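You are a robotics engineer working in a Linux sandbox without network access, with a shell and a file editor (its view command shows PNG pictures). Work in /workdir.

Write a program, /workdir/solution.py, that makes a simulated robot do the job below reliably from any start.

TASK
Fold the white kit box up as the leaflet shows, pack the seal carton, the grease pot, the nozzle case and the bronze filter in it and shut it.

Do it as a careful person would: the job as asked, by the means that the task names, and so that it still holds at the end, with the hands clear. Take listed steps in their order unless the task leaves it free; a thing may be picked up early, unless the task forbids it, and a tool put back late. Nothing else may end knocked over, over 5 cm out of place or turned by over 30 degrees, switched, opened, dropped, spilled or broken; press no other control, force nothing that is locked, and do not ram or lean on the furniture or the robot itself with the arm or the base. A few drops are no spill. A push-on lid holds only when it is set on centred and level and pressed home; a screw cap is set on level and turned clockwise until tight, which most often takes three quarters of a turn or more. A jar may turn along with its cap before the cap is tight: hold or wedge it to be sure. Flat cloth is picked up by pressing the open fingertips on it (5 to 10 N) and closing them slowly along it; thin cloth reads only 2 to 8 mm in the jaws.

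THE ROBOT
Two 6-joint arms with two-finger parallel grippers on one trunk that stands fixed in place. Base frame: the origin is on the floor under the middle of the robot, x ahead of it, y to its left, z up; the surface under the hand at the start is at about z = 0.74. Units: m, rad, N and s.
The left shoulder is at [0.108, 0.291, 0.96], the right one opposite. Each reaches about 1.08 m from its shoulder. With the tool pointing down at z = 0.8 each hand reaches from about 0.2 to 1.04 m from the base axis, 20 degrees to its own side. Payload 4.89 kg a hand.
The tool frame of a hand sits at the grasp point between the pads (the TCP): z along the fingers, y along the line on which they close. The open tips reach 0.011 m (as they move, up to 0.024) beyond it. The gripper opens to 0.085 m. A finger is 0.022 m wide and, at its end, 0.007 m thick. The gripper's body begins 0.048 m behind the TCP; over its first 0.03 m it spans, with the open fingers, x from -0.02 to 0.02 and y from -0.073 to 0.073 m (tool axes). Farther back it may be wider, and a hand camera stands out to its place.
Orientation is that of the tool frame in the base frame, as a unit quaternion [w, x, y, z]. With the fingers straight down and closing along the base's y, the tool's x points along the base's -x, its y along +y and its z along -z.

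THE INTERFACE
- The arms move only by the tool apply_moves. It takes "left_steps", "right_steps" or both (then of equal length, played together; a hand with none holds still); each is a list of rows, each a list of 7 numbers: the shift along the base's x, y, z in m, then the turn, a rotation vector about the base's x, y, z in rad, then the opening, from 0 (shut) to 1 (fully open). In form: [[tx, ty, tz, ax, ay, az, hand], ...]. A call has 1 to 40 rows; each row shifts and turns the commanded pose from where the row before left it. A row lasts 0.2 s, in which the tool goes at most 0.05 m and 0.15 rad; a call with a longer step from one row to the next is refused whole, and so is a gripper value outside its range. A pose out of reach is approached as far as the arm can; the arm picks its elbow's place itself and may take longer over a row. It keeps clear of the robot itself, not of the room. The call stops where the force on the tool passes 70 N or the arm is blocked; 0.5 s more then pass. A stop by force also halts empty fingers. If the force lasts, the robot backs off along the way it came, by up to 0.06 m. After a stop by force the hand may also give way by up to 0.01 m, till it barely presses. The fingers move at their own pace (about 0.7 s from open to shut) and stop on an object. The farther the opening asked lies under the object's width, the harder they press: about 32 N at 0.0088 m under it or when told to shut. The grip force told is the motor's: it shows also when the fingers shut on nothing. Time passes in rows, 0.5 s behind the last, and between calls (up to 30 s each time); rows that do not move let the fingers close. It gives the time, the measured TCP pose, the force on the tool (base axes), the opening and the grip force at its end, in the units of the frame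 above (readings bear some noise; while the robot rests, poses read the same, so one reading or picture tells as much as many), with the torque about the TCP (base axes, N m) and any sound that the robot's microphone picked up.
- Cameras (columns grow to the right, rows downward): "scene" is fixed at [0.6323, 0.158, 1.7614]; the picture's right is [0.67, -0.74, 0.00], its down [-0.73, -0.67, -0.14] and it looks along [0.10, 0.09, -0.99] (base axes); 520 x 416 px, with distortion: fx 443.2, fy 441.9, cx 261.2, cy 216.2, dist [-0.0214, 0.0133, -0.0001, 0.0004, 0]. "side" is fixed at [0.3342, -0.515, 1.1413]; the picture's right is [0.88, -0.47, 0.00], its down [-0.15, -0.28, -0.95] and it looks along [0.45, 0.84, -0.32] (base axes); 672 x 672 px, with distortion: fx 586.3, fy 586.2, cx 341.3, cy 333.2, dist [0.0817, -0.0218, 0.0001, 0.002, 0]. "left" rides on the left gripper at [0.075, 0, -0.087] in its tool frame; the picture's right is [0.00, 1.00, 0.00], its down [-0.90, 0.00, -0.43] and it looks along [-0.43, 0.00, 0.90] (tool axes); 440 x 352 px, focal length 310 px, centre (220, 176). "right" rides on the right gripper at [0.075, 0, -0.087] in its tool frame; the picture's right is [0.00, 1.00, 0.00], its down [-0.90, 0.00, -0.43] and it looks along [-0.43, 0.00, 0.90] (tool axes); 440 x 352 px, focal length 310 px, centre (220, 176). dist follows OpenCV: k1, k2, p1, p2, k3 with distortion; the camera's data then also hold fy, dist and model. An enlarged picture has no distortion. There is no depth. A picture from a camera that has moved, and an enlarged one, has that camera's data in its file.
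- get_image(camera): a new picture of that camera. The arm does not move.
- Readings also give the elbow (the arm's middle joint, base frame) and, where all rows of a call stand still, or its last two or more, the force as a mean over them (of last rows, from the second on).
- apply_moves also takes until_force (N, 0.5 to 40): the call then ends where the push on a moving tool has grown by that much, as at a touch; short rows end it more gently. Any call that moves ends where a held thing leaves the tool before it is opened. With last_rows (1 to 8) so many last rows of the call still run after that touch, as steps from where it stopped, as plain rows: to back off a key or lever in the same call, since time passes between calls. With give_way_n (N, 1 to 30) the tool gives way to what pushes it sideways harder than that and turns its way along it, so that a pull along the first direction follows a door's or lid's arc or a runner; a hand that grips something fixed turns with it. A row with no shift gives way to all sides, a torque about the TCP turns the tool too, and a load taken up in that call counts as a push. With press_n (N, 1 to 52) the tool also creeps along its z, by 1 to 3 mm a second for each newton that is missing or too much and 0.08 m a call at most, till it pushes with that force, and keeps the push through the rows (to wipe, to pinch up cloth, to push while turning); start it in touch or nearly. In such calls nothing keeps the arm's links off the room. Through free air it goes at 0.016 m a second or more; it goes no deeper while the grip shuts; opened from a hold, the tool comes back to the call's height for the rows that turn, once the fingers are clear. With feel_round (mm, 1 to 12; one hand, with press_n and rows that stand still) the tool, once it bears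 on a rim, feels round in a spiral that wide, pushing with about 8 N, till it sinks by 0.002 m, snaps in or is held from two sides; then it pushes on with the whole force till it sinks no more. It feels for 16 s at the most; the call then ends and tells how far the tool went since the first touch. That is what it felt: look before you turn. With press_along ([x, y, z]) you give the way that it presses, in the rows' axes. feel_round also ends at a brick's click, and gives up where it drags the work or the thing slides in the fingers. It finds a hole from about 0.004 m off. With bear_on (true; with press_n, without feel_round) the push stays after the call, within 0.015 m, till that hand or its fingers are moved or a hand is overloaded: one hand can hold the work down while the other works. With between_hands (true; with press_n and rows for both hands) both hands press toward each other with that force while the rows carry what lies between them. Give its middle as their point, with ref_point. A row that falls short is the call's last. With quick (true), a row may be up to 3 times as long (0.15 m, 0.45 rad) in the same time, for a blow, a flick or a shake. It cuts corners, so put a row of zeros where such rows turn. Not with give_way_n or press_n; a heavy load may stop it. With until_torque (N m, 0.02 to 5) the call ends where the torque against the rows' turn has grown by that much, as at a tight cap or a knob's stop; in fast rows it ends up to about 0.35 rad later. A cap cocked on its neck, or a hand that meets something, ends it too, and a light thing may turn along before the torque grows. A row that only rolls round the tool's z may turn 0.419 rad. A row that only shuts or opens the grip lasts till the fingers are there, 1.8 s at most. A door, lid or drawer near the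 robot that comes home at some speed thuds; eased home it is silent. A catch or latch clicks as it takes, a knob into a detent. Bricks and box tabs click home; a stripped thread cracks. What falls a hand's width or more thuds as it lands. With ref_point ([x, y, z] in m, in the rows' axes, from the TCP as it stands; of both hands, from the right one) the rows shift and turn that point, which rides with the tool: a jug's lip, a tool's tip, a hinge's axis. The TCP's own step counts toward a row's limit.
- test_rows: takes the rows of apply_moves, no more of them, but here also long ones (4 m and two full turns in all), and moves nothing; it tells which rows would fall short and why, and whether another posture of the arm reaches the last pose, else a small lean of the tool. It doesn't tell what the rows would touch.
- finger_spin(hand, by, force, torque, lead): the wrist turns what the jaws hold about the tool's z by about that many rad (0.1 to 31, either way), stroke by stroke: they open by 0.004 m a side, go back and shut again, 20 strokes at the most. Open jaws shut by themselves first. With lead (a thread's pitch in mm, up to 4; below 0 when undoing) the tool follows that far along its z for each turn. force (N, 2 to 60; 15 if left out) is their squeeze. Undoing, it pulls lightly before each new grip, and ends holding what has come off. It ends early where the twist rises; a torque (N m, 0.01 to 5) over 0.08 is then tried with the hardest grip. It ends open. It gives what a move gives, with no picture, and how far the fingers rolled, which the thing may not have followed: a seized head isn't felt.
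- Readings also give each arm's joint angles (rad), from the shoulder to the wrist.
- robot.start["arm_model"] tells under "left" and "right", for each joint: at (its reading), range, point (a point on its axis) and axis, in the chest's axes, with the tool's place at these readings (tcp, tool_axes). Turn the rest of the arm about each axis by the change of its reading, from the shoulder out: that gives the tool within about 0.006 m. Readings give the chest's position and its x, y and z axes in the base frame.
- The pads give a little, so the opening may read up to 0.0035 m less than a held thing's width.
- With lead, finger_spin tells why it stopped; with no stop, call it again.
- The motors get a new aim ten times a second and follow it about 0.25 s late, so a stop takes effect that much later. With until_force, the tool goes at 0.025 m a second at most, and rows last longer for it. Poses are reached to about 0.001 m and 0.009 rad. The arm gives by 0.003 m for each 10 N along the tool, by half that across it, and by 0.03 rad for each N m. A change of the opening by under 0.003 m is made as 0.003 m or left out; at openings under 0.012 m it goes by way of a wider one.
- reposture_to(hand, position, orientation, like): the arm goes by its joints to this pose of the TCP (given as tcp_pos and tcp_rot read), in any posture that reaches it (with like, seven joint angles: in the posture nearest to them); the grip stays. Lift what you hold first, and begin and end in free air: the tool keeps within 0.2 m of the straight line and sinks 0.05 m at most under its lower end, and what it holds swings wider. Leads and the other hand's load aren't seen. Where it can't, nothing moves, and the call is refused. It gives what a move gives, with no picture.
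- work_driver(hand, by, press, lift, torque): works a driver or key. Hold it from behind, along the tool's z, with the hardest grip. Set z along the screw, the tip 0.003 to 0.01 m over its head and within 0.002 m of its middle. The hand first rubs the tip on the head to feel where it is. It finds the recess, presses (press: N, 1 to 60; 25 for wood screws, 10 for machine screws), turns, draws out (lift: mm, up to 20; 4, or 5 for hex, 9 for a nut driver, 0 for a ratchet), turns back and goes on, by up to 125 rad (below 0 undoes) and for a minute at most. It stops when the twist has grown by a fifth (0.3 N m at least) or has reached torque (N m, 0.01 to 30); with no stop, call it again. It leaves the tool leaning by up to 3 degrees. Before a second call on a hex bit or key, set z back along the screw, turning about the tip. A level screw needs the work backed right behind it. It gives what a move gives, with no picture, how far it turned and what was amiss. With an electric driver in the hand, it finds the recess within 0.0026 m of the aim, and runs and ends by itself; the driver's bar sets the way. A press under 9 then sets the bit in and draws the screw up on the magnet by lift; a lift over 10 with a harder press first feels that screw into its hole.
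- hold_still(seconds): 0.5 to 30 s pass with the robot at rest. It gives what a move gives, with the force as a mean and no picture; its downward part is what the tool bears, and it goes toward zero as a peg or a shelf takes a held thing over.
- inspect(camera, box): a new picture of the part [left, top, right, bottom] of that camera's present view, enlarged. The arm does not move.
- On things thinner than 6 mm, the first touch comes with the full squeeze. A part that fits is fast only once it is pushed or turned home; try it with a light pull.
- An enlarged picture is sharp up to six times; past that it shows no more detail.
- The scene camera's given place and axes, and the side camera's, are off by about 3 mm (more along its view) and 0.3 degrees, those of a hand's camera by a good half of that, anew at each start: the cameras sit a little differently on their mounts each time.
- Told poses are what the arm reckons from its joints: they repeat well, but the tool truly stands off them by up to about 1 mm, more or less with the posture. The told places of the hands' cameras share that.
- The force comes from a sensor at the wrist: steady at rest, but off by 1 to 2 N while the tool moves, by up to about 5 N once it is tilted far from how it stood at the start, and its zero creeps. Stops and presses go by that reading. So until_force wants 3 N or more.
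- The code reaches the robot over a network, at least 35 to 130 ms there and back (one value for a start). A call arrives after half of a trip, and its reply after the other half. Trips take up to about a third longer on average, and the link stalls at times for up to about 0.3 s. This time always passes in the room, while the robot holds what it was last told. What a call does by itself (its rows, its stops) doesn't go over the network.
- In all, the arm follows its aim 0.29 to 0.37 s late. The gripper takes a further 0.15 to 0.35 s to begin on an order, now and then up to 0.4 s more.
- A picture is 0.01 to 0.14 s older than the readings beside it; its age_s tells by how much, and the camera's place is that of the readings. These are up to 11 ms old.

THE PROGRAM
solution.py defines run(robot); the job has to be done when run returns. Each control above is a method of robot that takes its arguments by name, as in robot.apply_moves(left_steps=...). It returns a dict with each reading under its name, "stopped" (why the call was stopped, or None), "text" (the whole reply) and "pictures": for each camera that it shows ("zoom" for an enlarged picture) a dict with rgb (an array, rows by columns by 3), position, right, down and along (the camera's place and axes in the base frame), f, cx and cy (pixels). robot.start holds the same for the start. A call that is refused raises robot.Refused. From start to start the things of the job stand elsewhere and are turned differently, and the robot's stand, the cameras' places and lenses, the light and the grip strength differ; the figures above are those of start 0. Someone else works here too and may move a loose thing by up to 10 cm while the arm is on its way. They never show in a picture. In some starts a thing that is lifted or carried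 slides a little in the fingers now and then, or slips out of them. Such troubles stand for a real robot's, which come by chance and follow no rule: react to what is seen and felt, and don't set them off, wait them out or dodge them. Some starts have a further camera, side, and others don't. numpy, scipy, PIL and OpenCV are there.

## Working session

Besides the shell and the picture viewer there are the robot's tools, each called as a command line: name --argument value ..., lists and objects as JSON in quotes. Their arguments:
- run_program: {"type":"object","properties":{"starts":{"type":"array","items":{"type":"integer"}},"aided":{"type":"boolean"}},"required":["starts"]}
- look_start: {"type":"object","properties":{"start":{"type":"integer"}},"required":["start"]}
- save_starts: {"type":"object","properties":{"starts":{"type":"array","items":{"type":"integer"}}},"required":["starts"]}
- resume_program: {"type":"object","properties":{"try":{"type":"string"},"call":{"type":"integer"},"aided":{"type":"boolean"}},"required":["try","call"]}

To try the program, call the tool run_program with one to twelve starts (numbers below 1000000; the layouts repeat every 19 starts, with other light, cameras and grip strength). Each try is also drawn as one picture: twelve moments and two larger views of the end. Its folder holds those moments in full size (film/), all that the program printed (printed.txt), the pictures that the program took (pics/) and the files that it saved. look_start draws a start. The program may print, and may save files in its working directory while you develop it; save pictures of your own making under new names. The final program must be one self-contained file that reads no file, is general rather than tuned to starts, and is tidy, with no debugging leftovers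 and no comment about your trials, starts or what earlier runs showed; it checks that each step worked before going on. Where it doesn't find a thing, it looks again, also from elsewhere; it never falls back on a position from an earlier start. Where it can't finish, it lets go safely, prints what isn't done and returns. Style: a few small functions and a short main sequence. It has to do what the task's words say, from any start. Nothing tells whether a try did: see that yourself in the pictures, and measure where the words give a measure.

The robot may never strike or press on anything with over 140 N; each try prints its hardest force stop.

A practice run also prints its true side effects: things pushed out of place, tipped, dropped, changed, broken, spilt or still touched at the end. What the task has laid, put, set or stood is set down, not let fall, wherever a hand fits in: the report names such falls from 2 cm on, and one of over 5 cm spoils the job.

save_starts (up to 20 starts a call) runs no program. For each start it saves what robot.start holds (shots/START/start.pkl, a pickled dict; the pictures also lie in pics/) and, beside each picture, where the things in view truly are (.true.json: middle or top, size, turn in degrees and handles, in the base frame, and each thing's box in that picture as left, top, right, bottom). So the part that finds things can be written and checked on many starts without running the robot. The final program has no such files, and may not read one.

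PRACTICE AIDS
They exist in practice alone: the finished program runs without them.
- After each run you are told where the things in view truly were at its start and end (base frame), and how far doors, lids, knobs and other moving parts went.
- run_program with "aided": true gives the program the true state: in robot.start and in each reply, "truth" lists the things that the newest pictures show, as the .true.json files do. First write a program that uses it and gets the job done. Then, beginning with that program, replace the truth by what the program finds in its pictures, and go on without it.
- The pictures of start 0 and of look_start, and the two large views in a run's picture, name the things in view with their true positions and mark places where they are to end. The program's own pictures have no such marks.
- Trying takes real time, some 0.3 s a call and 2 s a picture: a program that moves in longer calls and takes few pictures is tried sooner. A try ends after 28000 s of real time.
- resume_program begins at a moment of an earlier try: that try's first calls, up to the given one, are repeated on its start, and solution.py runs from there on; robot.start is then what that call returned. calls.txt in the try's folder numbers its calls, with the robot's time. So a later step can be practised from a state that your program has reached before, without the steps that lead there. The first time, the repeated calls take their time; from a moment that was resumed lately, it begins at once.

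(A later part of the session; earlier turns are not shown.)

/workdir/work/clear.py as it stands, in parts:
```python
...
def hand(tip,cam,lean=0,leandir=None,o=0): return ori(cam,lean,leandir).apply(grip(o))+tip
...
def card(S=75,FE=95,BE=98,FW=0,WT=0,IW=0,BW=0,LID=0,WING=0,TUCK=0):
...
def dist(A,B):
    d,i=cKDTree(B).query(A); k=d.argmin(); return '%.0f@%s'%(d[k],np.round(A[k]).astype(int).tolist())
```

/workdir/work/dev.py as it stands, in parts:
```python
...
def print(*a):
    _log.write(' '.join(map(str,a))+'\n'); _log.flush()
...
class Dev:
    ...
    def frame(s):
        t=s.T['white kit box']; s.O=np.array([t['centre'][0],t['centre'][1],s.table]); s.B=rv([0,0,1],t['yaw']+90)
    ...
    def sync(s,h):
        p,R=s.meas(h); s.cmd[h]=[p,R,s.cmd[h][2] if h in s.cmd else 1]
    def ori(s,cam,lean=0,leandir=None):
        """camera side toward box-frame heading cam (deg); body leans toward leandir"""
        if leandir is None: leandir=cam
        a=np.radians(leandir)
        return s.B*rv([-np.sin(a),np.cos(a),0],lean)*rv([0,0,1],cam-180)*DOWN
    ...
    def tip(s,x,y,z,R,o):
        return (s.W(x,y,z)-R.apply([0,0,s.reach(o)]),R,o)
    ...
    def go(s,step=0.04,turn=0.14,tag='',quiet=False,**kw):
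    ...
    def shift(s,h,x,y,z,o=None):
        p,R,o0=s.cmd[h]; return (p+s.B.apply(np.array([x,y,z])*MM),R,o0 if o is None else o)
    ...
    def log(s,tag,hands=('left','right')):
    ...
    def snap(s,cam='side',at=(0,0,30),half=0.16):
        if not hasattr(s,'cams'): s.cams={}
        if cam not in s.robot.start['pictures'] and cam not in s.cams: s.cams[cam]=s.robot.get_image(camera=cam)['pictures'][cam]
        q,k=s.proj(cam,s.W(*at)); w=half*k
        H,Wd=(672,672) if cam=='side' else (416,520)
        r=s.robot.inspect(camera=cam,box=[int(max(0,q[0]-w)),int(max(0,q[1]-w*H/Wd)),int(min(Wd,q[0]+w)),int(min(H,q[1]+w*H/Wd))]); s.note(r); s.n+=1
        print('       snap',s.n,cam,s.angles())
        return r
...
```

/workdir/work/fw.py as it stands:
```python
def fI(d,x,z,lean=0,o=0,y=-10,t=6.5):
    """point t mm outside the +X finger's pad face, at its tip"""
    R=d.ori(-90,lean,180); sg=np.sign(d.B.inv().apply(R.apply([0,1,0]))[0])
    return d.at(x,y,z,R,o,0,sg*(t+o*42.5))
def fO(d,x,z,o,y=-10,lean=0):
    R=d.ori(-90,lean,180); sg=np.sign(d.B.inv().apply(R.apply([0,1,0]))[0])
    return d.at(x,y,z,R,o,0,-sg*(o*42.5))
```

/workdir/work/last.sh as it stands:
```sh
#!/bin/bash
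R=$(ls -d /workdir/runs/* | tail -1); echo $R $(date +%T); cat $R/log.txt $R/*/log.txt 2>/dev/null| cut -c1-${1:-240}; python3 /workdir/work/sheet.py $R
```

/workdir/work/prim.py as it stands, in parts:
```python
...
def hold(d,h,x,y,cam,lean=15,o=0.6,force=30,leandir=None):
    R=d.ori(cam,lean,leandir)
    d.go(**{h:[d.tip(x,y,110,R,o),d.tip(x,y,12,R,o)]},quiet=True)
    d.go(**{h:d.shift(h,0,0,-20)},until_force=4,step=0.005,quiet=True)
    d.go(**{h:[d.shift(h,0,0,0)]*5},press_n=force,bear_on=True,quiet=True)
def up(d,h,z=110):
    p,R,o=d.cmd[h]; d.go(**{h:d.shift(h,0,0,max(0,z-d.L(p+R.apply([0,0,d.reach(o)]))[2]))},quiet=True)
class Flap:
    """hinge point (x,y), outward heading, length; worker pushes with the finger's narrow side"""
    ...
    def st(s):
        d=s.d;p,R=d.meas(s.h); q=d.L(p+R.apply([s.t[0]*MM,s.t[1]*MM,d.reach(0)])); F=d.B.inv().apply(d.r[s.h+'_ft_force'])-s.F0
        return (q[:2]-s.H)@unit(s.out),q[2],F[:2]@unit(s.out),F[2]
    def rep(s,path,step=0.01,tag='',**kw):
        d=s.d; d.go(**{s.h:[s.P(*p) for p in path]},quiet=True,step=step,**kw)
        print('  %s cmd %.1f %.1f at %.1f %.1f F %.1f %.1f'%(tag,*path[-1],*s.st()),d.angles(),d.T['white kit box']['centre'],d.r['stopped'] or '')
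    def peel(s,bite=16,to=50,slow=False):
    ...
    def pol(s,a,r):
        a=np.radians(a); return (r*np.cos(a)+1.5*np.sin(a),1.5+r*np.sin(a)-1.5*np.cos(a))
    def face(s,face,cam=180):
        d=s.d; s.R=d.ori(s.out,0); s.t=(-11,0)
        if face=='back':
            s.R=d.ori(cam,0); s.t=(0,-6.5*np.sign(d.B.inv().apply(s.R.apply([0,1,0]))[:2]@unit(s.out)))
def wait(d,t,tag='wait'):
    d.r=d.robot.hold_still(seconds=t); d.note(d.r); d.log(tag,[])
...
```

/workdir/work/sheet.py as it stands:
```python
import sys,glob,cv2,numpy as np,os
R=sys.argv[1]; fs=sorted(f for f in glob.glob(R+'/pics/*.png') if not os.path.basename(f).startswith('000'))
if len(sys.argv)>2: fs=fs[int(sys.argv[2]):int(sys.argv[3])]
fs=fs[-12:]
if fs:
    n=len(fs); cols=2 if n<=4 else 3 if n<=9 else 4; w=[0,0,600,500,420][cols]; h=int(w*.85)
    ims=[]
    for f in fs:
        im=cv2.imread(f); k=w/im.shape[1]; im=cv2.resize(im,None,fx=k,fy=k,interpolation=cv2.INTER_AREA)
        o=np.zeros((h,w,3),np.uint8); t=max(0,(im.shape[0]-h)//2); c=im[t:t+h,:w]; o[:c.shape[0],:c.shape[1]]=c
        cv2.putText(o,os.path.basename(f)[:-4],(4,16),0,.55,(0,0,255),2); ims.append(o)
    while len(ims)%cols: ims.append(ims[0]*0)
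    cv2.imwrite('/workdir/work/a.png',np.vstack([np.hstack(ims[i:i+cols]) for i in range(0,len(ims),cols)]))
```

View /workdir/work/a.png

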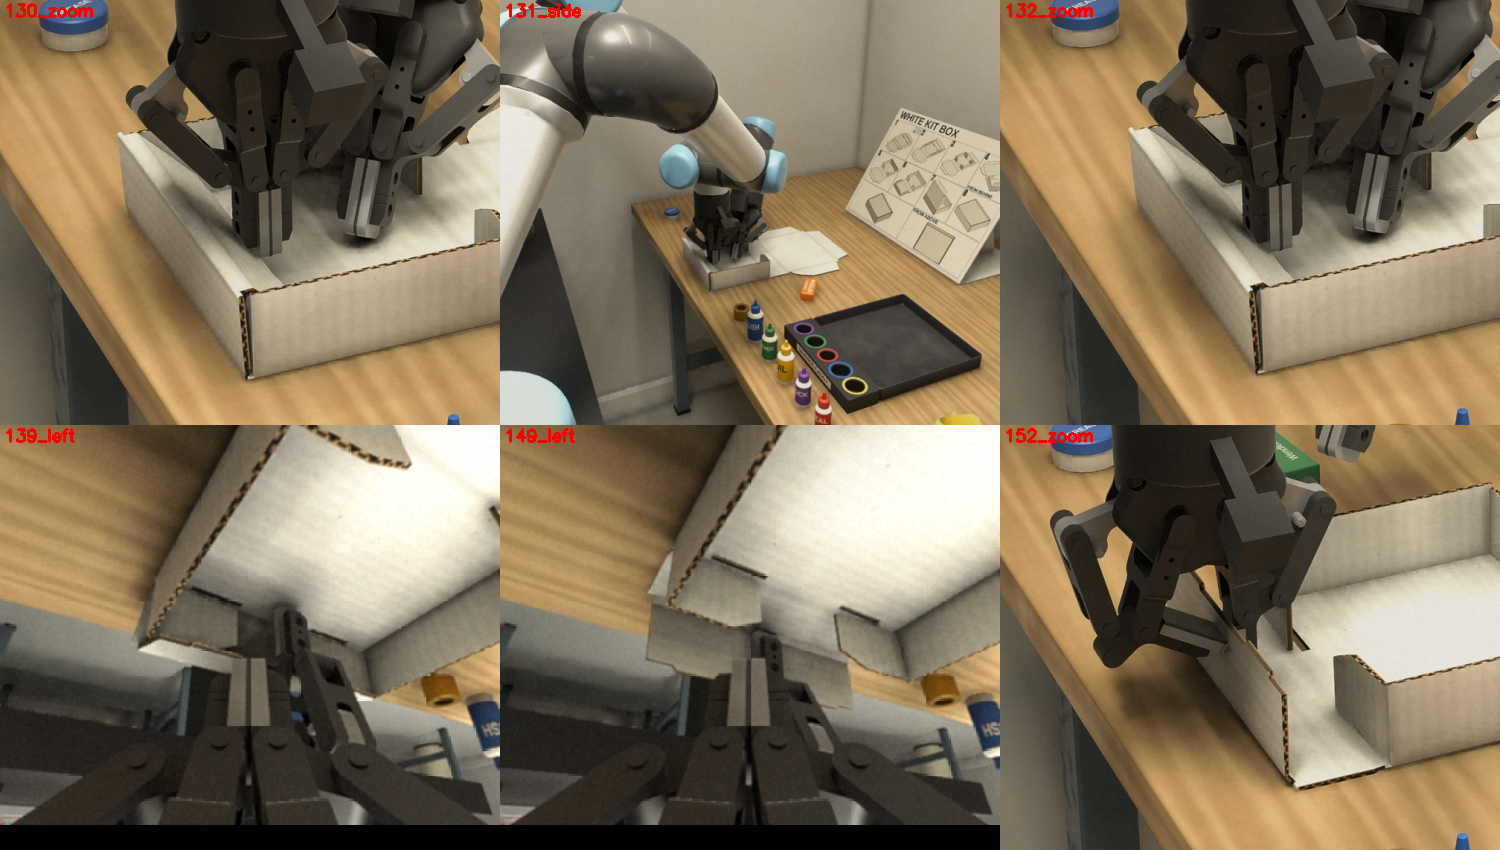

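```bash
cd /workdir; cat > work/e2.py <<'E'
def main(robot):
    d=Dev(robot); d.snap('side',(-40,0,30),0.12); d.frame()
    d.go(right=[fI(d,x,z,10,t=0) for x,z in ((-25,25),(-25,60),(-50,100))],step=.01,tag='rest')
    P=lambda x,z,t,g: fO(d,x,z,g/85,y=-10,lean=t)
    d.go(right=[P(-106,90,25,68)],tag='open')
    d.go(right=[P(-106,30,25,68)],step=.02,tag='down')
    for a in ((-88,34,25,68),(-72,38,25,55),(-71,38,25,40),(-71,36,15,40),(-71,30,10,39),(-71,22,6,37),(-71,14,3,34),(-71,7,0,33)):
        d.go(right=[P(*a)]*3,step=.008,tag=str(a))
    up(d,'left',80); d.sync('left'); d.go(left=d.tip(30,60,90,d.ori(30,30),0),tag='look')
    robot.get_image(camera='left')
    for g in (27,22,17,11,0):
        d.go(right=[P(-71,7,0,max(g,22))[:2]+(g/85,)]*4,tag='pinch %.0f grip %.0f'%(g,d.r['right_grip_force']))
    robot.get_image(camera='left')
    wait(d,5)
    d.snap('side',(-40,0,30),0.12)
E
cat work/dev.py work/prim.py work/fw.py work/e2.py > solution.py
```

```text
(no output)
```

resume_program --try "033_start6" --call 102 --aided true

```text
start 6: the program ran to its end; ended at 221 s after 24 calls; force stops 0; side effects: kit box front is still touched; kit box inner is still touched; kit grease was dropped, not set down; grease pot was let fall 8 cm into its place; picture: runs/035_start6/film.png
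truly, at the start (base frame, m): white kit box middle [0.507, 0.195, 0.741], turned -90.0 degrees; seal carton middle [0.558, 0.423, 0.749], turned 97.0 degrees; white kit box inside top [0.509, 0.195, 0.743], turned -90.0 degrees; grease pot middle [0.456, 0.372, 0.75], turned 35.0 degrees; nozzle case middle [0.618, 0.023, 0.749], turned -130.0 degrees; bronze filter middle [0.458, 0.002, 0.751], turned -62.0 degrees; blue flush bottle middle [0.453, -0.074, 0.782], turned 22.0 degrees; green primer bottle middle [0.453, -0.132, 0.777], turned 22.0 degrees; white kit box left side middle [0.506, 0.303, 0.741], turned to 0.0 degrees (shut 90.0, open 0.0); white kit box left front ear middle [0.414, 0.302, 0.741], turned to -0.0 degrees (shut 90.0, open 0.0); white kit box right back ear middle [0.598, 0.088, 0.741], turned to 0.0 degrees (shut 90.0, open 0.0); white kit box right side middle [0.508, 0.087, 0.741], turned to 0.0 degrees (shut 90.0, open 0.0); yellow oil bottle middle [0.453, -0.19, 0.779], turned 22.0 degrees; white kit box left back ear middle [0.597, 0.304, 0.741], turned to 0.0 degrees (shut 90.0, open 0.0); black caddy middle [0.635, -0.19, 0.753], turned 0.0 degrees; white kit box right lid wing middle [0.687, 0.099, 0.741], turned to 0.0 degrees (shut 90.0, open 0.0)
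truly, at the end (base frame, m): white kit box middle [0.51, 0.194, 0.745], turned -90.0 degrees; seal carton middle [0.558, 0.423, 0.749], turned 97.0 degrees; white kit box inside top [0.512, 0.194, 0.747], turned -90.0 degrees; grease pot middle [0.473, 0.495, 0.75], turned 26.0 degrees; nozzle case middle [0.618, 0.023, 0.749], turned -130.0 degrees; bronze filter middle [0.458, 0.002, 0.751], turned -62.0 degrees; white kit box inner wall middle [0.447, 0.195, 0.769], turned to 108.4 degrees (shut 90.0, open 0.0); white kit box front wall middle [0.441, 0.195, 0.767], turned to 89.9 degrees (shut 90.0, open 0.0); white kit box wall top middle [0.444, 0.195, 0.789], turned to 71.8 degrees (shut 90.0, open 0.0); white kit box right front ear middle [0.444, 0.135, 0.767], turned to 89.6 degrees (shut 90.0, open 0.0); white kit box left back ear middle [0.578, 0.256, 0.767], turned to 85.3 degrees (shut 90.0, open 0.0); white kit box left side middle [0.51, 0.281, 0.767], turned to 89.8 degrees (shut 90.0, open 0.0); white kit box right side middle [0.509, 0.108, 0.767], turned to 89.6 degrees (shut 90.0, open 0.0); white kit box back wall middle [0.601, 0.194, 0.745], turned to -0.5 degrees (shut 90.0, open 0.0); white kit box right back ear middle [0.577, 0.132, 0.767], turned to 86.9 degrees (shut 90.0, open 0.0); white kit box left lid wing middle [0.689, 0.291, 0.745], turned to 0.0 degrees (shut 90.0, open 0.0)
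truly, parts that move: white kit box left side turns from 90 (shut) to 0 (open) degrees: 0 at the start, 0 to 89.9 on the way, 89.8 at the end; white kit box left front ear turns from 90 (shut) to 0 (open) degrees: -0 at the start, -0 to -0 on the way, -0 at the end; white kit box right back ear turns from 90 (shut) to 0 (open) degrees: 0 at the start, 0 to 87.1 on the way, 86.9 at the end; white kit box right side turns from 90 (shut) to 0 (open) degrees: 0 at the start, 0 to 89.9 on the way, 89.6 at the end; white kit box left back ear turns from 90 (shut) to 0 (open) degrees: 0 at the start, 0 to 85.6 on the way, 85.3 at the end; white kit box right lid wing turns from 90 (shut) to 0 (open) degrees: 0 at the start, 0 to 0 on the way, 0 at the end; white kit box inner wall turns from 90 (shut) to 0 (open) degrees: 48.9 at the start, 34.3 to 108.4 on the way, 108.4 at the end; white kit box wall top turns from 90 (shut) to 0 (open) degrees: 89.1 at the start, 56.1 to 93.5 on the way, 71.8 at the end
```

```bash
cd /workdir; work/last.sh 240 | tail -22; tail -3 $(ls -d runs/* | tail -1)/calls.txt
```

```text
/workdir/runs/035_start6 07:58:09
       snap 1 side IW=49 WT=89 FW=87 LBE=86 RFE=89 LS=90 RBE=87 RS=90
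 186.5 rest | R (-49.6 -10.1 99.3) e(-0.4 0.2 0.7) F(0.2 -0.3 -0.8) g0.0 | box(1 -1 1 y-90 t0) LBE=86 IW=34 LS=90 RBE=87 WT=56 RS=90 FW=51 RFE=87 stops so far: 1
 187.8 open | R (-74.3 -10.1 103.7) e(-1.0 0.2 0.9) F(0.7 -0.9 -1.9) g68.8 | box(1 -1 1 y-90 t0) LBE=86 IW=34 LS=90 WT=56 RBE=87 FW=51 RS=90 RFE=87 stops so far: 1
 189.1 down | R (-74.5 -10.2 43.8) e(-0.8 0.2 0.9) F(0.8 -0.6 -1.4) g68.8 | box(1 -1 1 y-90 t0) IW=34 WT=56 FW=51 LBE=86 RFE=87 LS=90 RBE=87 RS=90 stops so far: 1
 190.8 (-88, 34, 25, 68) | R (-57.2 -9.9 47.8) e(-0.1 -0.1 0.8) F(-0.8 -0.7 -1.8) g68.8 | box(1 -1 1 y-90 t0) IW=34 WT=56 FW=60 LBE=86 RFE=88 LS=90 RBE=87 RS=90 stops so far: 1
 192.4 (-72, 38, 25, 55) | R (-47.1 -10.2 48.0) e(-0.0 0.2 1.6) F(-1.6 0.1 -3.6) g55.2 | box(1 -1 1 y-90 t0) IW=34 WT=56 FW=84 LBE=86 RFE=89 LS=90 RBE=87 RS=90 stops so far: 1
 193.7 (-71, 38, 25, 40) | R (-52.8 -9.8 45.9) e(-0.1 -0.2 0.6) F(-1.7 0.0 -3.0) g40.4 | box(1 -1 1 y-90 t0) WT=56 IW=34 FW=86 LBE=86 RFE=89 LS=90 RBE=87 RS=90 stops so far: 1
 195.3 (-71, 36, 15, 40) | R (-51.6 -10.0 41.2) e(0.0 0.1 0.0) F(-2.1 0.0 0.7) g40.4 | box(2 -1 1 y-90 t0) WT=62 IW=35 FW=86 LBE=86 RFE=89 LS=90 RBE=87 RS=90 stops so far: 1
 197.3 (-71, 30, 10, 39) | R (-52.0 -10.1 33.2) e(0.1 0.1 0.3) F(-1.7 -1.4 0.8) g39.6 | box(2 -1 1 y-90 t0) WT=73 IW=40 FW=85 RFE=89 LBE=86 LS=90 RBE=87 RS=90 stops so far: 1
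 198.8 (-71, 22, 6, 37) | R (-52.1 -10.4 23.7) e(-0.4 0.3 0.2) F(0.1 0.6 1.1) g36.9 | box(2 -1 1 y-90 t0) WT=84 IW=45 FW=86 RFE=89 LBE=86 LS=90 RBE=87 RS=90 stops so far: 1
 200.3 (-71, 14, 3, 34) | R (-53.0 -9.9 14.6) e(-0.9 -0.1 0.3) F(1.9 0.8 1.1) g34.0 | box(2 -1 1 y-90 t0) IW=52 WT=89 FW=87 RFE=89 LBE=86 LS=90 RBE=87 RS=90 stops so far: 1
 201.7 (-71, 7, 0, 33) | R (-53.5 -10.1 6.7) e(-0.8 0.2 0.3) F(1.5 0.7 0.4) g34.0 | box(2 -1 1 y-90 t0) IW=52 FW=88 WT=94 RFE=89 LBE=86 LS=90 RBE=87 RS=90 stops so far: 1
 205.2 look | L (29.8 60.0 90.4) e(0.2 -0.1 -0.3) F(0.7 -0.6 1.5) g0.0 | box(1 -1 2 y-90 t0) IW=53 FW=88 WT=91 RFE=89 LBE=86 RS=90 LS=90 RBE=87 stops so far: 1
 207.7 pinch 27 grip 2 | R (-57.5 -10.2 6.5) e(0.0 0.2 0.5) F(0.0 -0.1 -0.2) g26.8 | box(0 -1 4 y-90 t1) IW=64 FW=88 WT=91 RFE=90 LBE=86 RS=90 LS=90 RBE=87 stops so far: 1
 209.2 pinch 22 grip 4 | R (-59.6 -9.7 6.6) e(-0.4 -0.3 0.5) F(0.1 0.0 -0.1) g23.2 | box(-1 0 5 y-90 t1) IW=70 FW=88 WT=91 RFE=90 LBE=86 LS=90 RS=90 RBE=87 stops so far: 1
 211.2 pinch 17 grip 4 | R (-59.6 -9.7 6.2) e(-0.4 -0.3 0.7) F(0.2 -0.1 -0.4) g20.0 | box(1 0 4 y-90 t1) IW=82 FW=88 WT=83 RFE=90 LBE=86 LS=90 RS=90 BW=1 RBE=87 stops so far: 1
 213.1 pinch 11 grip 10 | R (-60.1 -10.2 6.8) e(0.2 0.3 0.2) F(0.4 0.2 -0.2) g10.8 | box(5 -1 4 y-90 t1) IW=108 FW=90 WT=70 RFE=90 LBE=85 LS=90 RS=90 RBE=87 stops so far: 1
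 215.2 pinch 0 grip 2 | R (-60.1 -10.3 6.6) e(0.2 0.3 0.4) F(0.4 0.2 -0.6) g9.2 | box(6 -1 5 y-90 t0) IW=108 FW=90 WT=72 RFE=90 LBE=85 LS=90 RS=90 RBE=87 stops so far: 1
 220.8 wait | box(6 -1 5 y-90 t0) IW=108 FW=90 WT=72 RFE=90 LBE=85 LS=90 RS=90 RBE=87 stops so far: 1
       snap 20 side IW=108 FW=90 WT=72 RFE=90 LBE=85 LS=90 RS=90 RBE=87
124 215.3 s get_image
125 220.8 s hold_still
126 220.9 s inspect
```

```bash
cd /workdir; cat > work/e2.py <<'E'
def main(robot):
    d=Dev(robot); d.snap('side',(-40,0,30),0.12); d.frame(); d.cmd['right'][2]=0; d.cmd['left'][2]=0
    d.go(right=d.shift('right',0,0,-4),tag='lower')
    for g in (12,16,22,35):
        d.go(right=[d.shift('right',0,0,0,g/85)]*4,tag='open %.0f'%g)
    robot.get_image(camera='left'); d.frame()
    up(d,'right',70)
    d.go(right=[fI(d,-62,60,0,t=0,y=0)]*4,tag='above')
    for z in (48,46,44,42,40,38,36,34):
        d.go(right=fI(d,-62,z,0,t=0,y=0),tag='press')
        if d.r['right_ft_force'][2]>30: break
    up(d,'right',70)
    d.snap('side',(-40,0,30),0.12);  robot.get_image(camera='left')
E
cat work/dev.py work/prim.py work/fw.py work/e2.py > solution.py
```

```text
(no output)
```

resume_program --try "035_start6" --call 123 --aided true

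```text
start 6: the program ran to its end; ended at 235 s after 21 calls; force stops 0; side effects: kit grease was dropped, not set down; grease pot was let fall 8 cm into its place; picture: runs/036_start6/film.png
truly, at the start (base frame, m): white kit box middle [0.507, 0.195, 0.741], turned -90.0 degrees; seal carton middle [0.558, 0.423, 0.749], turned 97.0 degrees; white kit box inside top [0.509, 0.195, 0.743], turned -90.0 degrees; grease pot middle [0.456, 0.372, 0.75], turned 35.0 degrees; nozzle case middle [0.618, 0.023, 0.749], turned -130.0 degrees; bronze filter middle [0.458, 0.002, 0.751], turned -62.0 degrees; blue flush bottle middle [0.453, -0.074, 0.782], turned 22.0 degrees; green primer bottle middle [0.453, -0.132, 0.777], turned 22.0 degrees; white kit box left side middle [0.506, 0.303, 0.741], turned to 0.0 degrees (shut 90.0, open 0.0); white kit box left front ear middle [0.414, 0.302, 0.741], turned to -0.0 degrees (shut 90.0, open 0.0); white kit box right back ear middle [0.598, 0.088, 0.741], turned to 0.0 degrees (shut 90.0, open 0.0); white kit box right side middle [0.508, 0.087, 0.741], turned to 0.0 degrees (shut 90.0, open 0.0); yellow oil bottle middle [0.453, -0.19, 0.779], turned 22.0 degrees; white kit box left back ear middle [0.597, 0.304, 0.741], turned to 0.0 degrees (shut 90.0, open 0.0); black caddy middle [0.635, -0.19, 0.753], turned 0.0 degrees; white kit box right lid wing middle [0.687, 0.099, 0.741], turned to 0.0 degrees (shut 90.0, open 0.0)
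truly, at the end (base frame, m): white kit box middle [0.509, 0.195, 0.742], turned -90.0 degrees; seal carton middle [0.558, 0.423, 0.749], turned 97.0 degrees; white kit box inside top [0.511, 0.195, 0.743], turned -90.0 degrees; grease pot middle [0.473, 0.495, 0.75], turned 26.0 degrees; nozzle case middle [0.618, 0.023, 0.749], turned -130.0 degrees; bronze filter middle [0.458, 0.002, 0.751], turned -62.0 degrees; white kit box wall top middle [0.443, 0.195, 0.784], turned to 93.3 degrees (shut 90.0, open 0.0); white kit box inner wall middle [0.447, 0.195, 0.763], turned to 85.7 degrees (shut 90.0, open 0.0); white kit box front wall middle [0.44, 0.195, 0.763], turned to 89.3 degrees (shut 90.0, open 0.0); white kit box right front ear middle [0.443, 0.135, 0.763], turned to 89.5 degrees (shut 90.0, open 0.0); white kit box left back ear middle [0.577, 0.257, 0.763], turned to 85.3 degrees (shut 90.0, open 0.0); white kit box left side middle [0.51, 0.281, 0.763], turned to 89.8 degrees (shut 90.0, open 0.0); white kit box right side middle [0.509, 0.108, 0.763], turned to 89.6 degrees (shut 90.0, open 0.0); white kit box back wall middle [0.6, 0.194, 0.742], turned to -0.1 degrees (shut 90.0, open 0.0); white kit box right back ear middle [0.576, 0.132, 0.763], turned to 86.8 degrees (shut 90.0, open 0.0); white kit box left lid wing middle [0.689, 0.292, 0.742], turned to 0.0 degrees (shut 90.0, open 0.0)
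truly, parts that move: white kit box left side turns from 90 (shut) to 0 (open) degrees: 0 at the start, 0 to 89.9 on the way, 89.8 at the end; white kit box left front ear turns from 90 (shut) to 0 (open) degrees: -0 at the start, -0 to -0 on the way, -0 at the end; white kit box right back ear turns from 90 (shut) to 0 (open) degrees: 0 at the start, 0 to 87.1 on the way, 86.8 at the end; white kit box right side turns from 90 (shut) to 0 (open) degrees: 0 at the start, 0 to 89.9 on the way, 89.6 at the end; white kit box left back ear turns from 90 (shut) to 0 (open) degrees: 0 at the start, 0 to 85.6 on the way, 85.3 at the end; white kit box right lid wing turns from 90 (shut) to 0 (open) degrees: 0 at the start, 0 to 0 on the way, 0 at the end; white kit box inner wall turns from 90 (shut) to 0 (open) degrees: 48.9 at the start, 34.3 to 108.4 on the way, 85.7 at the end; white kit box wall top turns from 90 (shut) to 0 (open) degrees: 89.1 at the start, 56.1 to 93.5 on the way, 93.3 at the end
```

```bash
cd /workdir; work/last.sh 240 | tail -22; tail -3 $(ls -d runs/* | tail -1)/calls.txt
```

```text
/workdir/runs/036_start6 07:59:09
       snap 1 side IW=108 FW=90 WT=72 RFE=90 LBE=85 LS=90 RS=90 RBE=87
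 216.5 lower | R (-65.7 -8.8 3.1) e(-0.3 -0.3 -0.6) F(0.4 -0.1 1.7) g9.2 | box(0 1 2 y-90 t0) IW=108 FW=90 WT=72 RFE=90 LBE=85 LS=90 RS=90 RBE=87 stops so far: 1
 218.0 open 12 | R (-65.8 -8.8 3.1) e(-0.2 -0.3 -0.6) F(0.0 -0.4 0.2) g12.0 | box(-1 0 2 y-90 t0) IW=103 FW=90 WT=76 RFE=90 LBE=85 LS=90 RS=90 RBE=87 stops so far: 1
 219.6 open 16 | R (-65.8 -8.8 3.1) e(-0.2 -0.3 -0.6) F(-0.1 -0.1 0.3) g15.9 | box(-1 0 2 y-90 t0) IW=102 FW=90 WT=76 RFE=90 LBE=85 LS=90 RS=90 RBE=87 stops so far: 1
 221.5 open 22 | R (-65.8 -8.8 3.1) e(-0.2 -0.3 -0.6) F(-0.1 -0.2 0.1) g22.0 | box(-1 0 2 y-90 t0) IW=102 FW=90 WT=76 RFE=90 LBE=85 LS=90 RS=90 RBE=87 stops so far: 1
 223.4 open 35 | R (-65.8 -8.8 4.2) e(-0.2 -0.3 -0.6) F(0.1 -0.4 0.2) g35.2 | box(-1 0 2 y-90 t0) IW=102 FW=90 WT=76 RFE=90 LBE=85 LS=90 RS=90 RBE=87 stops so far: 1
 226.2 above | R (-61.5 -0.0 60.2) e(-0.5 -0.1 -0.2) F(0.2 -0.3 -0.7) g0.0 | box(0 0 2 y-90 t0) WT=76 IW=102 FW=90 RFE=90 LBE=85 LS=90 RS=90 RBE=87 stops so far: 1
 227.1 press | R (-61.4 -0.0 48.5) e(-0.6 -0.1 -0.5) F(0.0 0.3 -0.1) g0.0 | box(0 0 2 y-90 t0) WT=76 IW=102 FW=90 RFE=90 LBE=85 LS=90 RS=90 RBE=87 stops so far: 1
 228.1 press | R (-61.4 0.2 46.9) e(-0.6 -0.3 -0.9) F(0.2 0.0 1.2) g0.0 | box(0 0 2 y-90 t0) WT=78 IW=101 FW=90 RFE=90 LBE=85 LS=90 RS=90 RBE=87 stops so far: 1
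 229.0 press | R (-61.3 0.3 46.4) e(-0.7 -0.3 -2.4) F(-0.2 -1.0 4.6) g0.0 | box(0 0 2 y-90 t0) WT=81 IW=98 FW=89 RFE=90 LBE=85 LS=90 RS=90 RBE=87 heard: click, click stops so far: 1
 229.9 press | R (-61.0 -0.0 46.2) e(-1.0 0.0 -4.2) F(-0.9 -2.1 8.7) g0.0 | box(0 0 2 y-90 t0) WT=81 IW=98 FW=90 RFE=90 LBE=85 LS=90 RS=90 RBE=87 stops so far: 1
 230.9 press | R (-60.5 -0.1 46.0) e(-1.5 0.0 -6.0) F(-0.7 -2.7 12.6) g0.0 | box(0 1 2 y-90 t0) WT=81 IW=98 FW=90 RFE=90 LBE=85 LS=90 RS=90 RBE=87 stops so far: 1
 231.8 press | R (-60.8 0.3 45.4) e(-1.1 -0.3 -7.4) F(0.4 -3.8 16.0) g0.0 | box(0 1 2 y-90 t0) WT=87 IW=92 FW=90 RFE=90 LBE=85 LS=90 RS=90 RBE=87 stops so far: 1
 232.8 press | R (-60.0 0.3 44.7) e(-1.9 -0.3 -8.7) F(0.8 -4.4 18.5) g0.0 | box(0 1 2 y-90 t0) WT=91 IW=88 FW=90 RFE=90 LBE=85 LS=90 RS=90 RBE=87 stops so far: 1
 233.7 press | R (-60.0 0.3 44.4) e(-1.9 -0.3 -10.4) F(0.3 -4.8 20.7) g0.0 | box(0 1 2 y-90 t0) WT=93 IW=86 FW=91 RFE=90 LBE=85 LS=90 RS=90 RBE=87 stops so far: 1
       snap 18 side WT=93 IW=86 FW=89 RFE=90 LBE=85 LS=90 RS=90 RBE=87
142 234.7 s apply_moves
143 234.8 s inspect
144 234.9 s get_image
```

View /workdir/work/a.png

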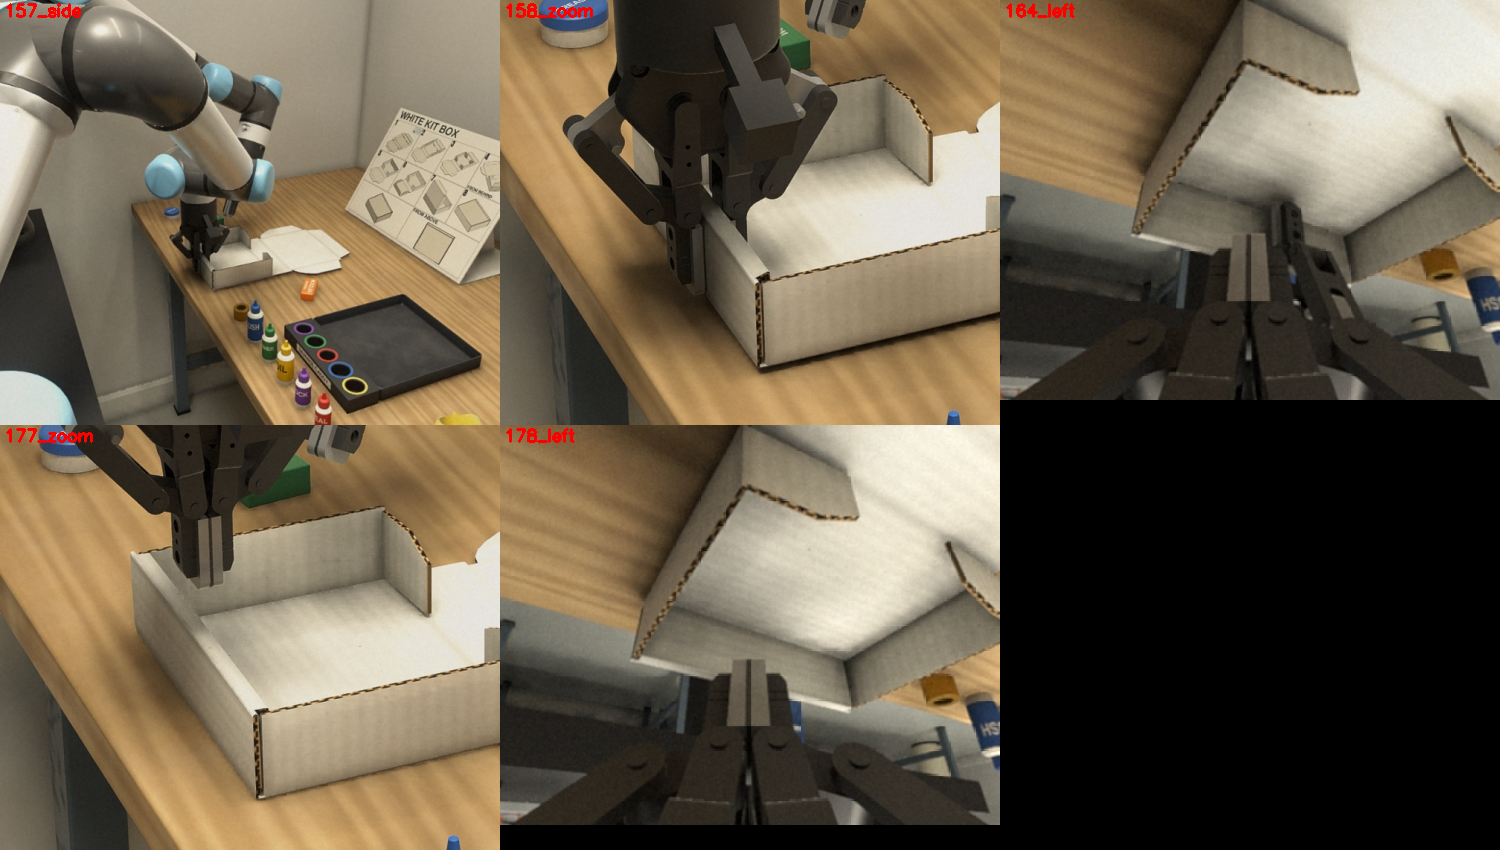

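```bash
cd /workdir; cat >> work/fw.py <<'E'
def flatten(d,f,secs,force=22,r=25):
    f.rep([(46,30)]); f.face('side'); f.rep([(46,30),(46,10)],0.04)
    f.rep([(22,11)]+[f.pol(a,r) for a in (60,75,90,105,120,135,150,165)],tag='over')
    d.go(**{f.h:[d.shift(f.h,0,0,0)]*int(secs*5)},press_n=force,tag='press')
    f.rep([f.pol(a,r) for a in (150,130,110,90,70)]+[(25,30),(25,60)],tag='rest'); d.sync(f.h)
def wing(d,sg,secs=8):
    h,k=('left','right') if sg>0 else ('right','left')
    d.go(**{h:d.tip(180,sg*150,110,d.ori(180),0),k:d.tip(180,-sg*45,110,d.ori(-sg*90,17),.5)},quiet=True)
    hold(d,k,180,-sg*45,-sg*90,lean=17,o=.5)
    f=Flap(d,h,(180,sg*82),sg*90,35.8); f.peel(18,to=52)
    flatten(d,f,secs)
    up(d,k); d.sync(k); d.snap('side',(170,0,20),.14); d.frame()
def tuck(d,secs=15):
    d.go(left=d.tip(290,0,110,d.ori(90),0),right=d.tip(185,-10,110,d.ori(-135,30),0),tag='pre')
    hold(d,'right',185,-10,-135,lean=30,o=0); d.log('held')
    f=Flap(d,'left',(241,0),0,36,cam=90); f.peel(18,to=52)
    flatten(d,f,secs)
    up(d,'right'); d.sync('right'); d.snap('side',(170,0,20),.14); d.frame()
E
cat > work/e2.py <<'E'
def main(robot):
    d=Dev(robot); d.snap('side',(-40,0,30),0.12); d.frame(); d.cmd['right'][2]=0; d.cmd['left'][2]=0
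    d.go(left=d.tip(60,120,130,d.ori(90,17),0)); up(d,'right',120)
    wing(d,-1); wing(d,1); tuck(d)
E
cat work/dev.py work/prim.py work/fw.py work/e2.py > solution.py
```

```text
(no output)
```

resume_program --try "036_start6" --call 144 --aided true

```text
start 6: the program ran to its end; ended at 361 s after 55 calls; force stops 0; side effects: kit grease was dropped, not set down; grease pot was let fall 8 cm into its place; picture: runs/037_start6/film.png
truly, at the start (base frame, m): white kit box middle [0.507, 0.195, 0.741], turned -90.0 degrees; seal carton middle [0.558, 0.423, 0.749], turned 97.0 degrees; white kit box inside top [0.509, 0.195, 0.743], turned -90.0 degrees; grease pot middle [0.456, 0.372, 0.75], turned 35.0 degrees; nozzle case middle [0.618, 0.023, 0.749], turned -130.0 degrees; bronze filter middle [0.458, 0.002, 0.751], turned -62.0 degrees; blue flush bottle middle [0.453, -0.074, 0.782], turned 22.0 degrees; green primer bottle middle [0.453, -0.132, 0.777], turned 22.0 degrees; white kit box left side middle [0.506, 0.303, 0.741], turned to 0.0 degrees (shut 90.0, open 0.0); white kit box left front ear middle [0.414, 0.302, 0.741], turned to -0.0 degrees (shut 90.0, open 0.0); white kit box right back ear middle [0.598, 0.088, 0.741], turned to 0.0 degrees (shut 90.0, open 0.0); white kit box right side middle [0.508, 0.087, 0.741], turned to 0.0 degrees (shut 90.0, open 0.0); yellow oil bottle middle [0.453, -0.19, 0.779], turned 22.0 degrees; white kit box left back ear middle [0.597, 0.304, 0.741], turned to 0.0 degrees (shut 90.0, open 0.0); black caddy middle [0.635, -0.19, 0.753], turned 0.0 degrees; white kit box right lid wing middle [0.687, 0.099, 0.741], turned to 0.0 degrees (shut 90.0, open 0.0)
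truly, at the end (base frame, m): white kit box middle [0.518, 0.202, 0.742], turned -90.0 degrees; seal carton middle [0.558, 0.423, 0.749], turned 97.0 degrees; white kit box inside top [0.52, 0.202, 0.743], turned -90.0 degrees; grease pot middle [0.473, 0.495, 0.75], turned 26.0 degrees; nozzle case middle [0.618, 0.023, 0.749], turned -130.0 degrees; bronze filter middle [0.458, 0.002, 0.751], turned -62.0 degrees; white kit box lid flap middle [0.754, 0.202, 0.758], turned to 103.5 degrees (shut 90.0, open 0.0); white kit box lid middle [0.694, 0.202, 0.741], turned to 0.1 degrees (shut 90.0, open 0.0); white kit box right lid wing middle [0.697, 0.124, 0.757], turned to 102.5 degrees (shut 90.0, open 0.0); white kit box left lid wing middle [0.697, 0.281, 0.757], turned to 102.5 degrees (shut 90.0, open 0.0); white kit box back wall middle [0.609, 0.202, 0.742], turned to -0.1 degrees (shut 90.0, open 0.0); white kit box right back ear middle [0.585, 0.14, 0.763], turned to 86.8 degrees (shut 90.0, open 0.0); white kit box left back ear middle [0.586, 0.264, 0.763], turned to 85.2 degrees (shut 90.0, open 0.0); white kit box right side middle [0.518, 0.116, 0.763], turned to 89.5 degrees (shut 90.0, open 0.0); box leaflet middle [1.007, 0.133, 0.873], turned -89.0 degrees; white kit box left side middle [0.518, 0.289, 0.763], turned to 89.7 degrees (shut 90.0, open 0.0)
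truly, parts that move: white kit box left side turns from 90 (shut) to 0 (open) degrees: 0 at the start, 0 to 89.8 on the way, 89.7 at the end; white kit box left front ear turns from 90 (shut) to 0 (open) degrees: -0 at the start, -0 to -0 on the way, -0 at the end; white kit box right back ear turns from 90 (shut) to 0 (open) degrees: 0 at the start, 0 to 86.9 on the way, 86.8 at the end; white kit box right side turns from 90 (shut) to 0 (open) degrees: 0 at the start, 0 to 89.6 on the way, 89.5 at the end; white kit box left back ear turns from 90 (shut) to 0 (open) degrees: 0 at the start, 0 to 85.3 on the way, 85.2 at the end; white kit box right lid wing turns from 90 (shut) to 0 (open) degrees: 0 at the start, 0 to 172 on the way, 102.5 at the end; white kit box inner wall turns from 90 (shut) to 0 (open) degrees: 108.4 at the start, 85.7 to 108.4 on the way, 85.9 at the end; white kit box front wall turns from 90 (shut) to 0 (open) degrees: 89.9 at the start, 89.3 to 90.6 on the way, 89.3 at the end
```

```bash
cd /workdir; sed -i 's/ stops so far[^|]*$//' $(ls -d runs/* | tail -1)/log.txt; work/last.sh 300 | sed -E 's/ (LBE|RBE|RFE|LFE|LS|RS|FW|WT|IW)=[0-9]+//g'; tail -3 $(ls -d runs/* | tail -1)/calls.txt
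```

```text
/workdir/runs/037_start6 08:02:07
       snap 1 side
 237.4  | L (60.2 120.0 130.3) e(-0.2 0.1 -0.4) F(-0.2 -0.7 1.0) g0.0 | box(0 0 2 y-90 t0)
  bite cmd 32.8 -0.7 at 35.2 -0.6 F 7.0 2.5 [0.509, 0.194, 0.742] 
  bite cmd 28.6 -0.7 at 34.2 -0.7 F 15.7 4.5 [0.509, 0.194, 0.742] 
  bite cmd 27.7 -0.7 at 34.1 -0.7 F 16.4 4.5 [0.509, 0.194, 0.742] 
  arc cmd 14.6 26.2 at 18.1 28.4 F 9.6 6.4 right lid wing=57 [0.51, 0.194, 0.742] 
   cmd 46.0 30.0 at 45.8 29.6 F 0.8 0.3 right lid wing=26 [0.51, 0.194, 0.742] 
   cmd 46.0 10.0 at 46.6 9.3 F 0.7 0.5 right lid wing=26 [0.51, 0.194, 0.742] 
  over cmd -23.8 9.4 at -22.2 10.2 F 3.4 3.7 right lid wing=161 [0.51, 0.194, 0.742] 
 273.8 press | R (181.5 -69.5 5.3) e(0.0 0.0 0.0) F(-4.6 -5.6 21.9) g0.0 | box(1 -1 2 y-90 t0) right lid wing=172
  rest cmd 25.0 60.0 at 25.4 47.2 F 0.5 -0.3 right lid wing=103 [0.51, 0.194, 0.742] 
       snap 20 side right lid wing=103
  bite cmd 32.8 -0.7 at 35.5 -0.6 F 8.2 1.2 right lid wing=102 [0.511, 0.196, 0.742] 
  bite cmd 29.0 -0.7 at 34.7 -0.5 F 15.2 0.9 right lid wing=102 [0.511, 0.196, 0.742] 
  bite cmd 28.0 -0.7 at 34.6 -0.5 F 16.6 1.3 right lid wing=102 [0.511, 0.196, 0.742] 
  arc cmd 14.7 26.6 at 17.6 29.2 F 8.9 6.4 right lid wing=102 left lid wing=60 [0.511, 0.196, 0.742] 
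   cmd 46.0 30.0 at 46.0 30.1 F -0.1 -0.5 right lid wing=102 left lid wing=27 [0.511, 0.196, 0.742] 
   cmd 46.0 10.0 at 45.7 10.1 F 0.1 -0.2 right lid wing=102 left lid wing=27 [0.511, 0.196, 0.742] 
  over cmd -23.8 9.4 at -23.4 10.0 F 2.5 2.7 left lid wing=163 right lid wing=102 [0.511, 0.196, 0.742] 
 312.3 press | L (180.3 68.5 5.7) e(0.0 0.0 0.0) F(-7.7 0.8 22.6) g0.0 | box(1 3 2 y-90 t0) left lid wing=172 right lid wing=102
  rest cmd 25.0 60.0 at 25.7 50.3 F -0.3 -0.7 right lid wing=102 left lid wing=103 [0.511, 0.197, 0.742] 
       snap 37 side left lid wing=103 right lid wing=102
 318.4 pre | L (290.6 0.4 109.2) e(-0.6 -0.3 0.8) F(0.3 -0.2 1.1) g0.0 | R (185.1 -10.5 110.6) e(-0.2 0.5 -0.6) F(-0.1 -0.3 -2.2) g0.0 | box(0 0 2 y-90 t0) right lid wing=102 left lid wing=103
 322.9 held | L (289.9 0.2 109.7) e(0.1 -0.1 0.3) F(0.0 -0.2 1.1) g0.0 | R (190.7 -4.9 7.2) e(0.0 0.0 0.0) F(-8.0 -8.4 22.9) g0.0 | box(6 4 2 y-90 t0) right lid wing=102 left lid wing=103
  bite cmd 33.0 -0.8 at 38.4 0.8 F 12.9 0.7 lid flap=2 right lid wing=102 left lid wing=102 [0.518, 0.202, 0.742] 
  bite cmd 31.0 -0.8 at 37.8 1.8 F 17.6 0.5 lid flap=4 right lid wing=102 left lid wing=102 [0.517, 0.202, 0.742] 
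  arc cmd 16.5 29.0 at 19.4 30.8 F 5.5 3.4 lid flap=61 right lid wing=102 left lid wing=102 [0.517, 0.202, 0.742] 
   cmd 46.0 30.0 at 46.0 29.7 F -0.8 0.1 lid flap=28 right lid wing=102 left lid wing=102 [0.517, 0.202, 0.742] 
   cmd 46.0 10.0 at 46.2 9.7 F -0.5 0.8 lid flap=28 right lid wing=102 left lid wing=102 [0.518, 0.202, 0.742] 
  over cmd -23.8 9.4 at -19.9 18.9 F 11.9 16.6 lid flap=148 right lid wing=102 left lid wing=102 [0.518, 0.202, 0.742] 
 355.7 press | L (231.1 1.3 5.4) e(0.0 0.0 0.0) F(5.6 7.0 21.4) g0.0 | box(7 5 2 y-90 t0) lid flap=172 right lid wing=102 left lid wing=102
  rest cmd 25.0 60.0 at 22.9 48.1 F -0.9 0.3 right lid wing=102 lid flap=104 left lid wing=102 [0.518, 0.202, 0.742] 
       snap 54 side lid flap=104 right lid wing=102 left lid wing=102
197 359.6 s apply_moves
198 361.0 s apply_moves
199 361.1 s inspect
```

```bash
cd /workdir; python3 - <<'E'
import sys; sys.path.insert(0,'work')
from clear import *
for tip,cam,lean in (((-18,-5,3),-135,25),((-12,-5,3),-135,30),((-20,-5,3),-120,25)):
  H=hand(tip,cam,lean)
  for BW,LID in ((65,25),(88,20),(88,30),(88,40)):
    c=card(90,90,90,90,90,90,BW,LID,102,104); a=np.radians(BW); b=np.radians(BW+LID)
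    E=(69+44*np.cos(a)+106*np.cos(b)+13,0,44*np.sin(a)+106*np.sin(b)-4)
    print(tip,cam,lean,BW,LID,dist(H,c['front']),dist(H,c['lid']),dist(H,hand(E,90)))
E
sed -i 's/press_n=force,bear_on=True/press_n=force,press_along=[0,0,-1],bear_on=True/' work/prim.py
cat >> work/fw.py <<'E'
def lidpt(bw,lid,r):
    a,b=np.radians([bw,bw+lid]); return np.array([69+44*np.cos(a)+r*np.cos(b)+1.5*np.sin(b),1.5+44*np.sin(a)+r*np.sin(b)-1.5*np.cos(b)])
def lidpush(d,bw,lid,r=106,y=5):
    x,z=lidpt(bw,lid,r); o=bw+lid
    k=np.interp(o,[130,140],[1,0]); return d.tip(x+6.5+6.5*k,y,z-6.4*k,d.ori(90),0)
E
cat > work/e2.py <<'E'
def main(robot):
    d=Dev(robot); d.snap('side',(-40,0,30),0.12); d.frame(); d.cmd['right'][2]=0; d.cmd['left'][2]=0
    up(d,'left',80)
    d.go(left=d.tip(255,5,80,d.ori(90),0),right=d.tip(-15,-5,110,d.ori(-135,27),0),tag='pre')
    hold(d,'right',-15,-5,-135,lean=27,o=0); d.log('held')
    f=Flap(d,'left',(69,5),0,173.5,cam=90)
    d.go(left=[f.P(180,60),f.P(180,6)],quiet=True); f.F0=d.B.inv().apply(d.r['left_ft_force'])
    d.go(left=d.shift('left',0,0,-15),until_force=4,step=0.005,quiet=True); z0=f.st()[1]-.3; r=f.L-3
    for i in range(4):
        f.rep([(r,z0)],0.003,'bite')
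        F=f.st()[2]
        if F>13-1.5: break
        r-=min(4,(13-F)/2.6)
    b=172-r
    for A in ((1,2,4),(7,10),(15,20),(26,32,38)):
        f.rep([(lidpt(a,a,128)[0]-69-b,z0+lidpt(a,a,128)[1]) for a in A],0.005,'arc')
    f.rep([(lidpt(a,a,128)[0]-69+8,lidpt(a,a,128)[1]) for a in (32,26,20,14)]+[(185,70)],0.02,'rest')
    d.snap('side',(100,0,60),0.2)
    for bw,lid in ((16,12),(30,20),(45,25),(65,25),(80,25),(88,33)):
        x,z=lidpt(bw,lid,128); xx,zz=lidpt(bw,lid,106)
        d.go(left=d.tip(max(x,xx)+13,5,z-26 if bw+lid<90 else zz-6.4,d.ori(90),0),step=.015,tag='push')
    d.snap('side',(30,0,60),0.2)
E
cat work/dev.py work/prim.py work/fw.py work/e2.py > solution.py
cat > work/l.sh <<'E'
#!/bin/bash
cd /workdir; sed -i -E 's/ stops so far: [0-9]+(, the hardest at [0-9]+ N)?//' $(ls -d runs/* | tail -1)/log.txt; work/last.sh 400 | sed -E "s/ (${1:-RFE|LFE|LS|RS|FW|WT|IW})=[0-9]+//g; s/right lid wing/RW/; s/left lid wing/LW/; s/lid flap/TK/" | cut -c1-220; tail -1 $(ls -d runs/* | tail -1)/calls.txt
E
chmod +x work/l.sh
```

```text
(-18, -5, 3) -135 25 65 25 0@[-61, -7, 40] 47@[6, -68, 87] 85@[-15, -27, 161]
(-18, -5, 3) -135 25 88 20 0@[-61, -7, 40] 10@[-10, -22, 146] 46@[-15, -27, 161]
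(-18, -5, 3) -135 25 88 30 0@[-61, -7, 40] 1@[-17, -7, 135] 29@[-15, -27, 161]
(-18, -5, 3) -135 25 88 40 0@[-61, -7, 40] 0@[-31, -15, 118] 13@[-3, -16, 127]
(-12, -5, 3) -135 30 65 25 0@[-61, -13, 34] 46@[6, -73, 84] 91@[-18, -37, 160]
(-12, -5, 3) -135 30 88 20 0@[-61, -13, 34] 13@[-11, -29, 141] 50@[-5, -23, 127]
(-12, -5, 3) -135 30 88 30 0@[-61, -13, 34] 0@[-15, -28, 136] 33@[-5, -23, 127]
(-12, -5, 3) -135 30 88 40 0@[-61, -13, 34] 0@[-25, -21, 124] 19@[-8, -21, 127]
(-20, -5, 3) -120 25 65 25 0@[-62, -16, 44] 36@[19, -60, 87] 82@[-11, -25, 161]
(-20, -5, 3) -120 25 88 20 0@[-62, -16, 44] 8@[-7, -19, 146] 43@[-11, -25, 161]
(-20, -5, 3) -120 25 88 30 0@[-62, -16, 44] 1@[-13, -48, 138] 26@[-11, -25, 161]
(-20, -5, 3) -120 25 88 40 0@[-62, -16, 44] 0@[-18, -75, 108] 10@[-3, -12, 127]
```

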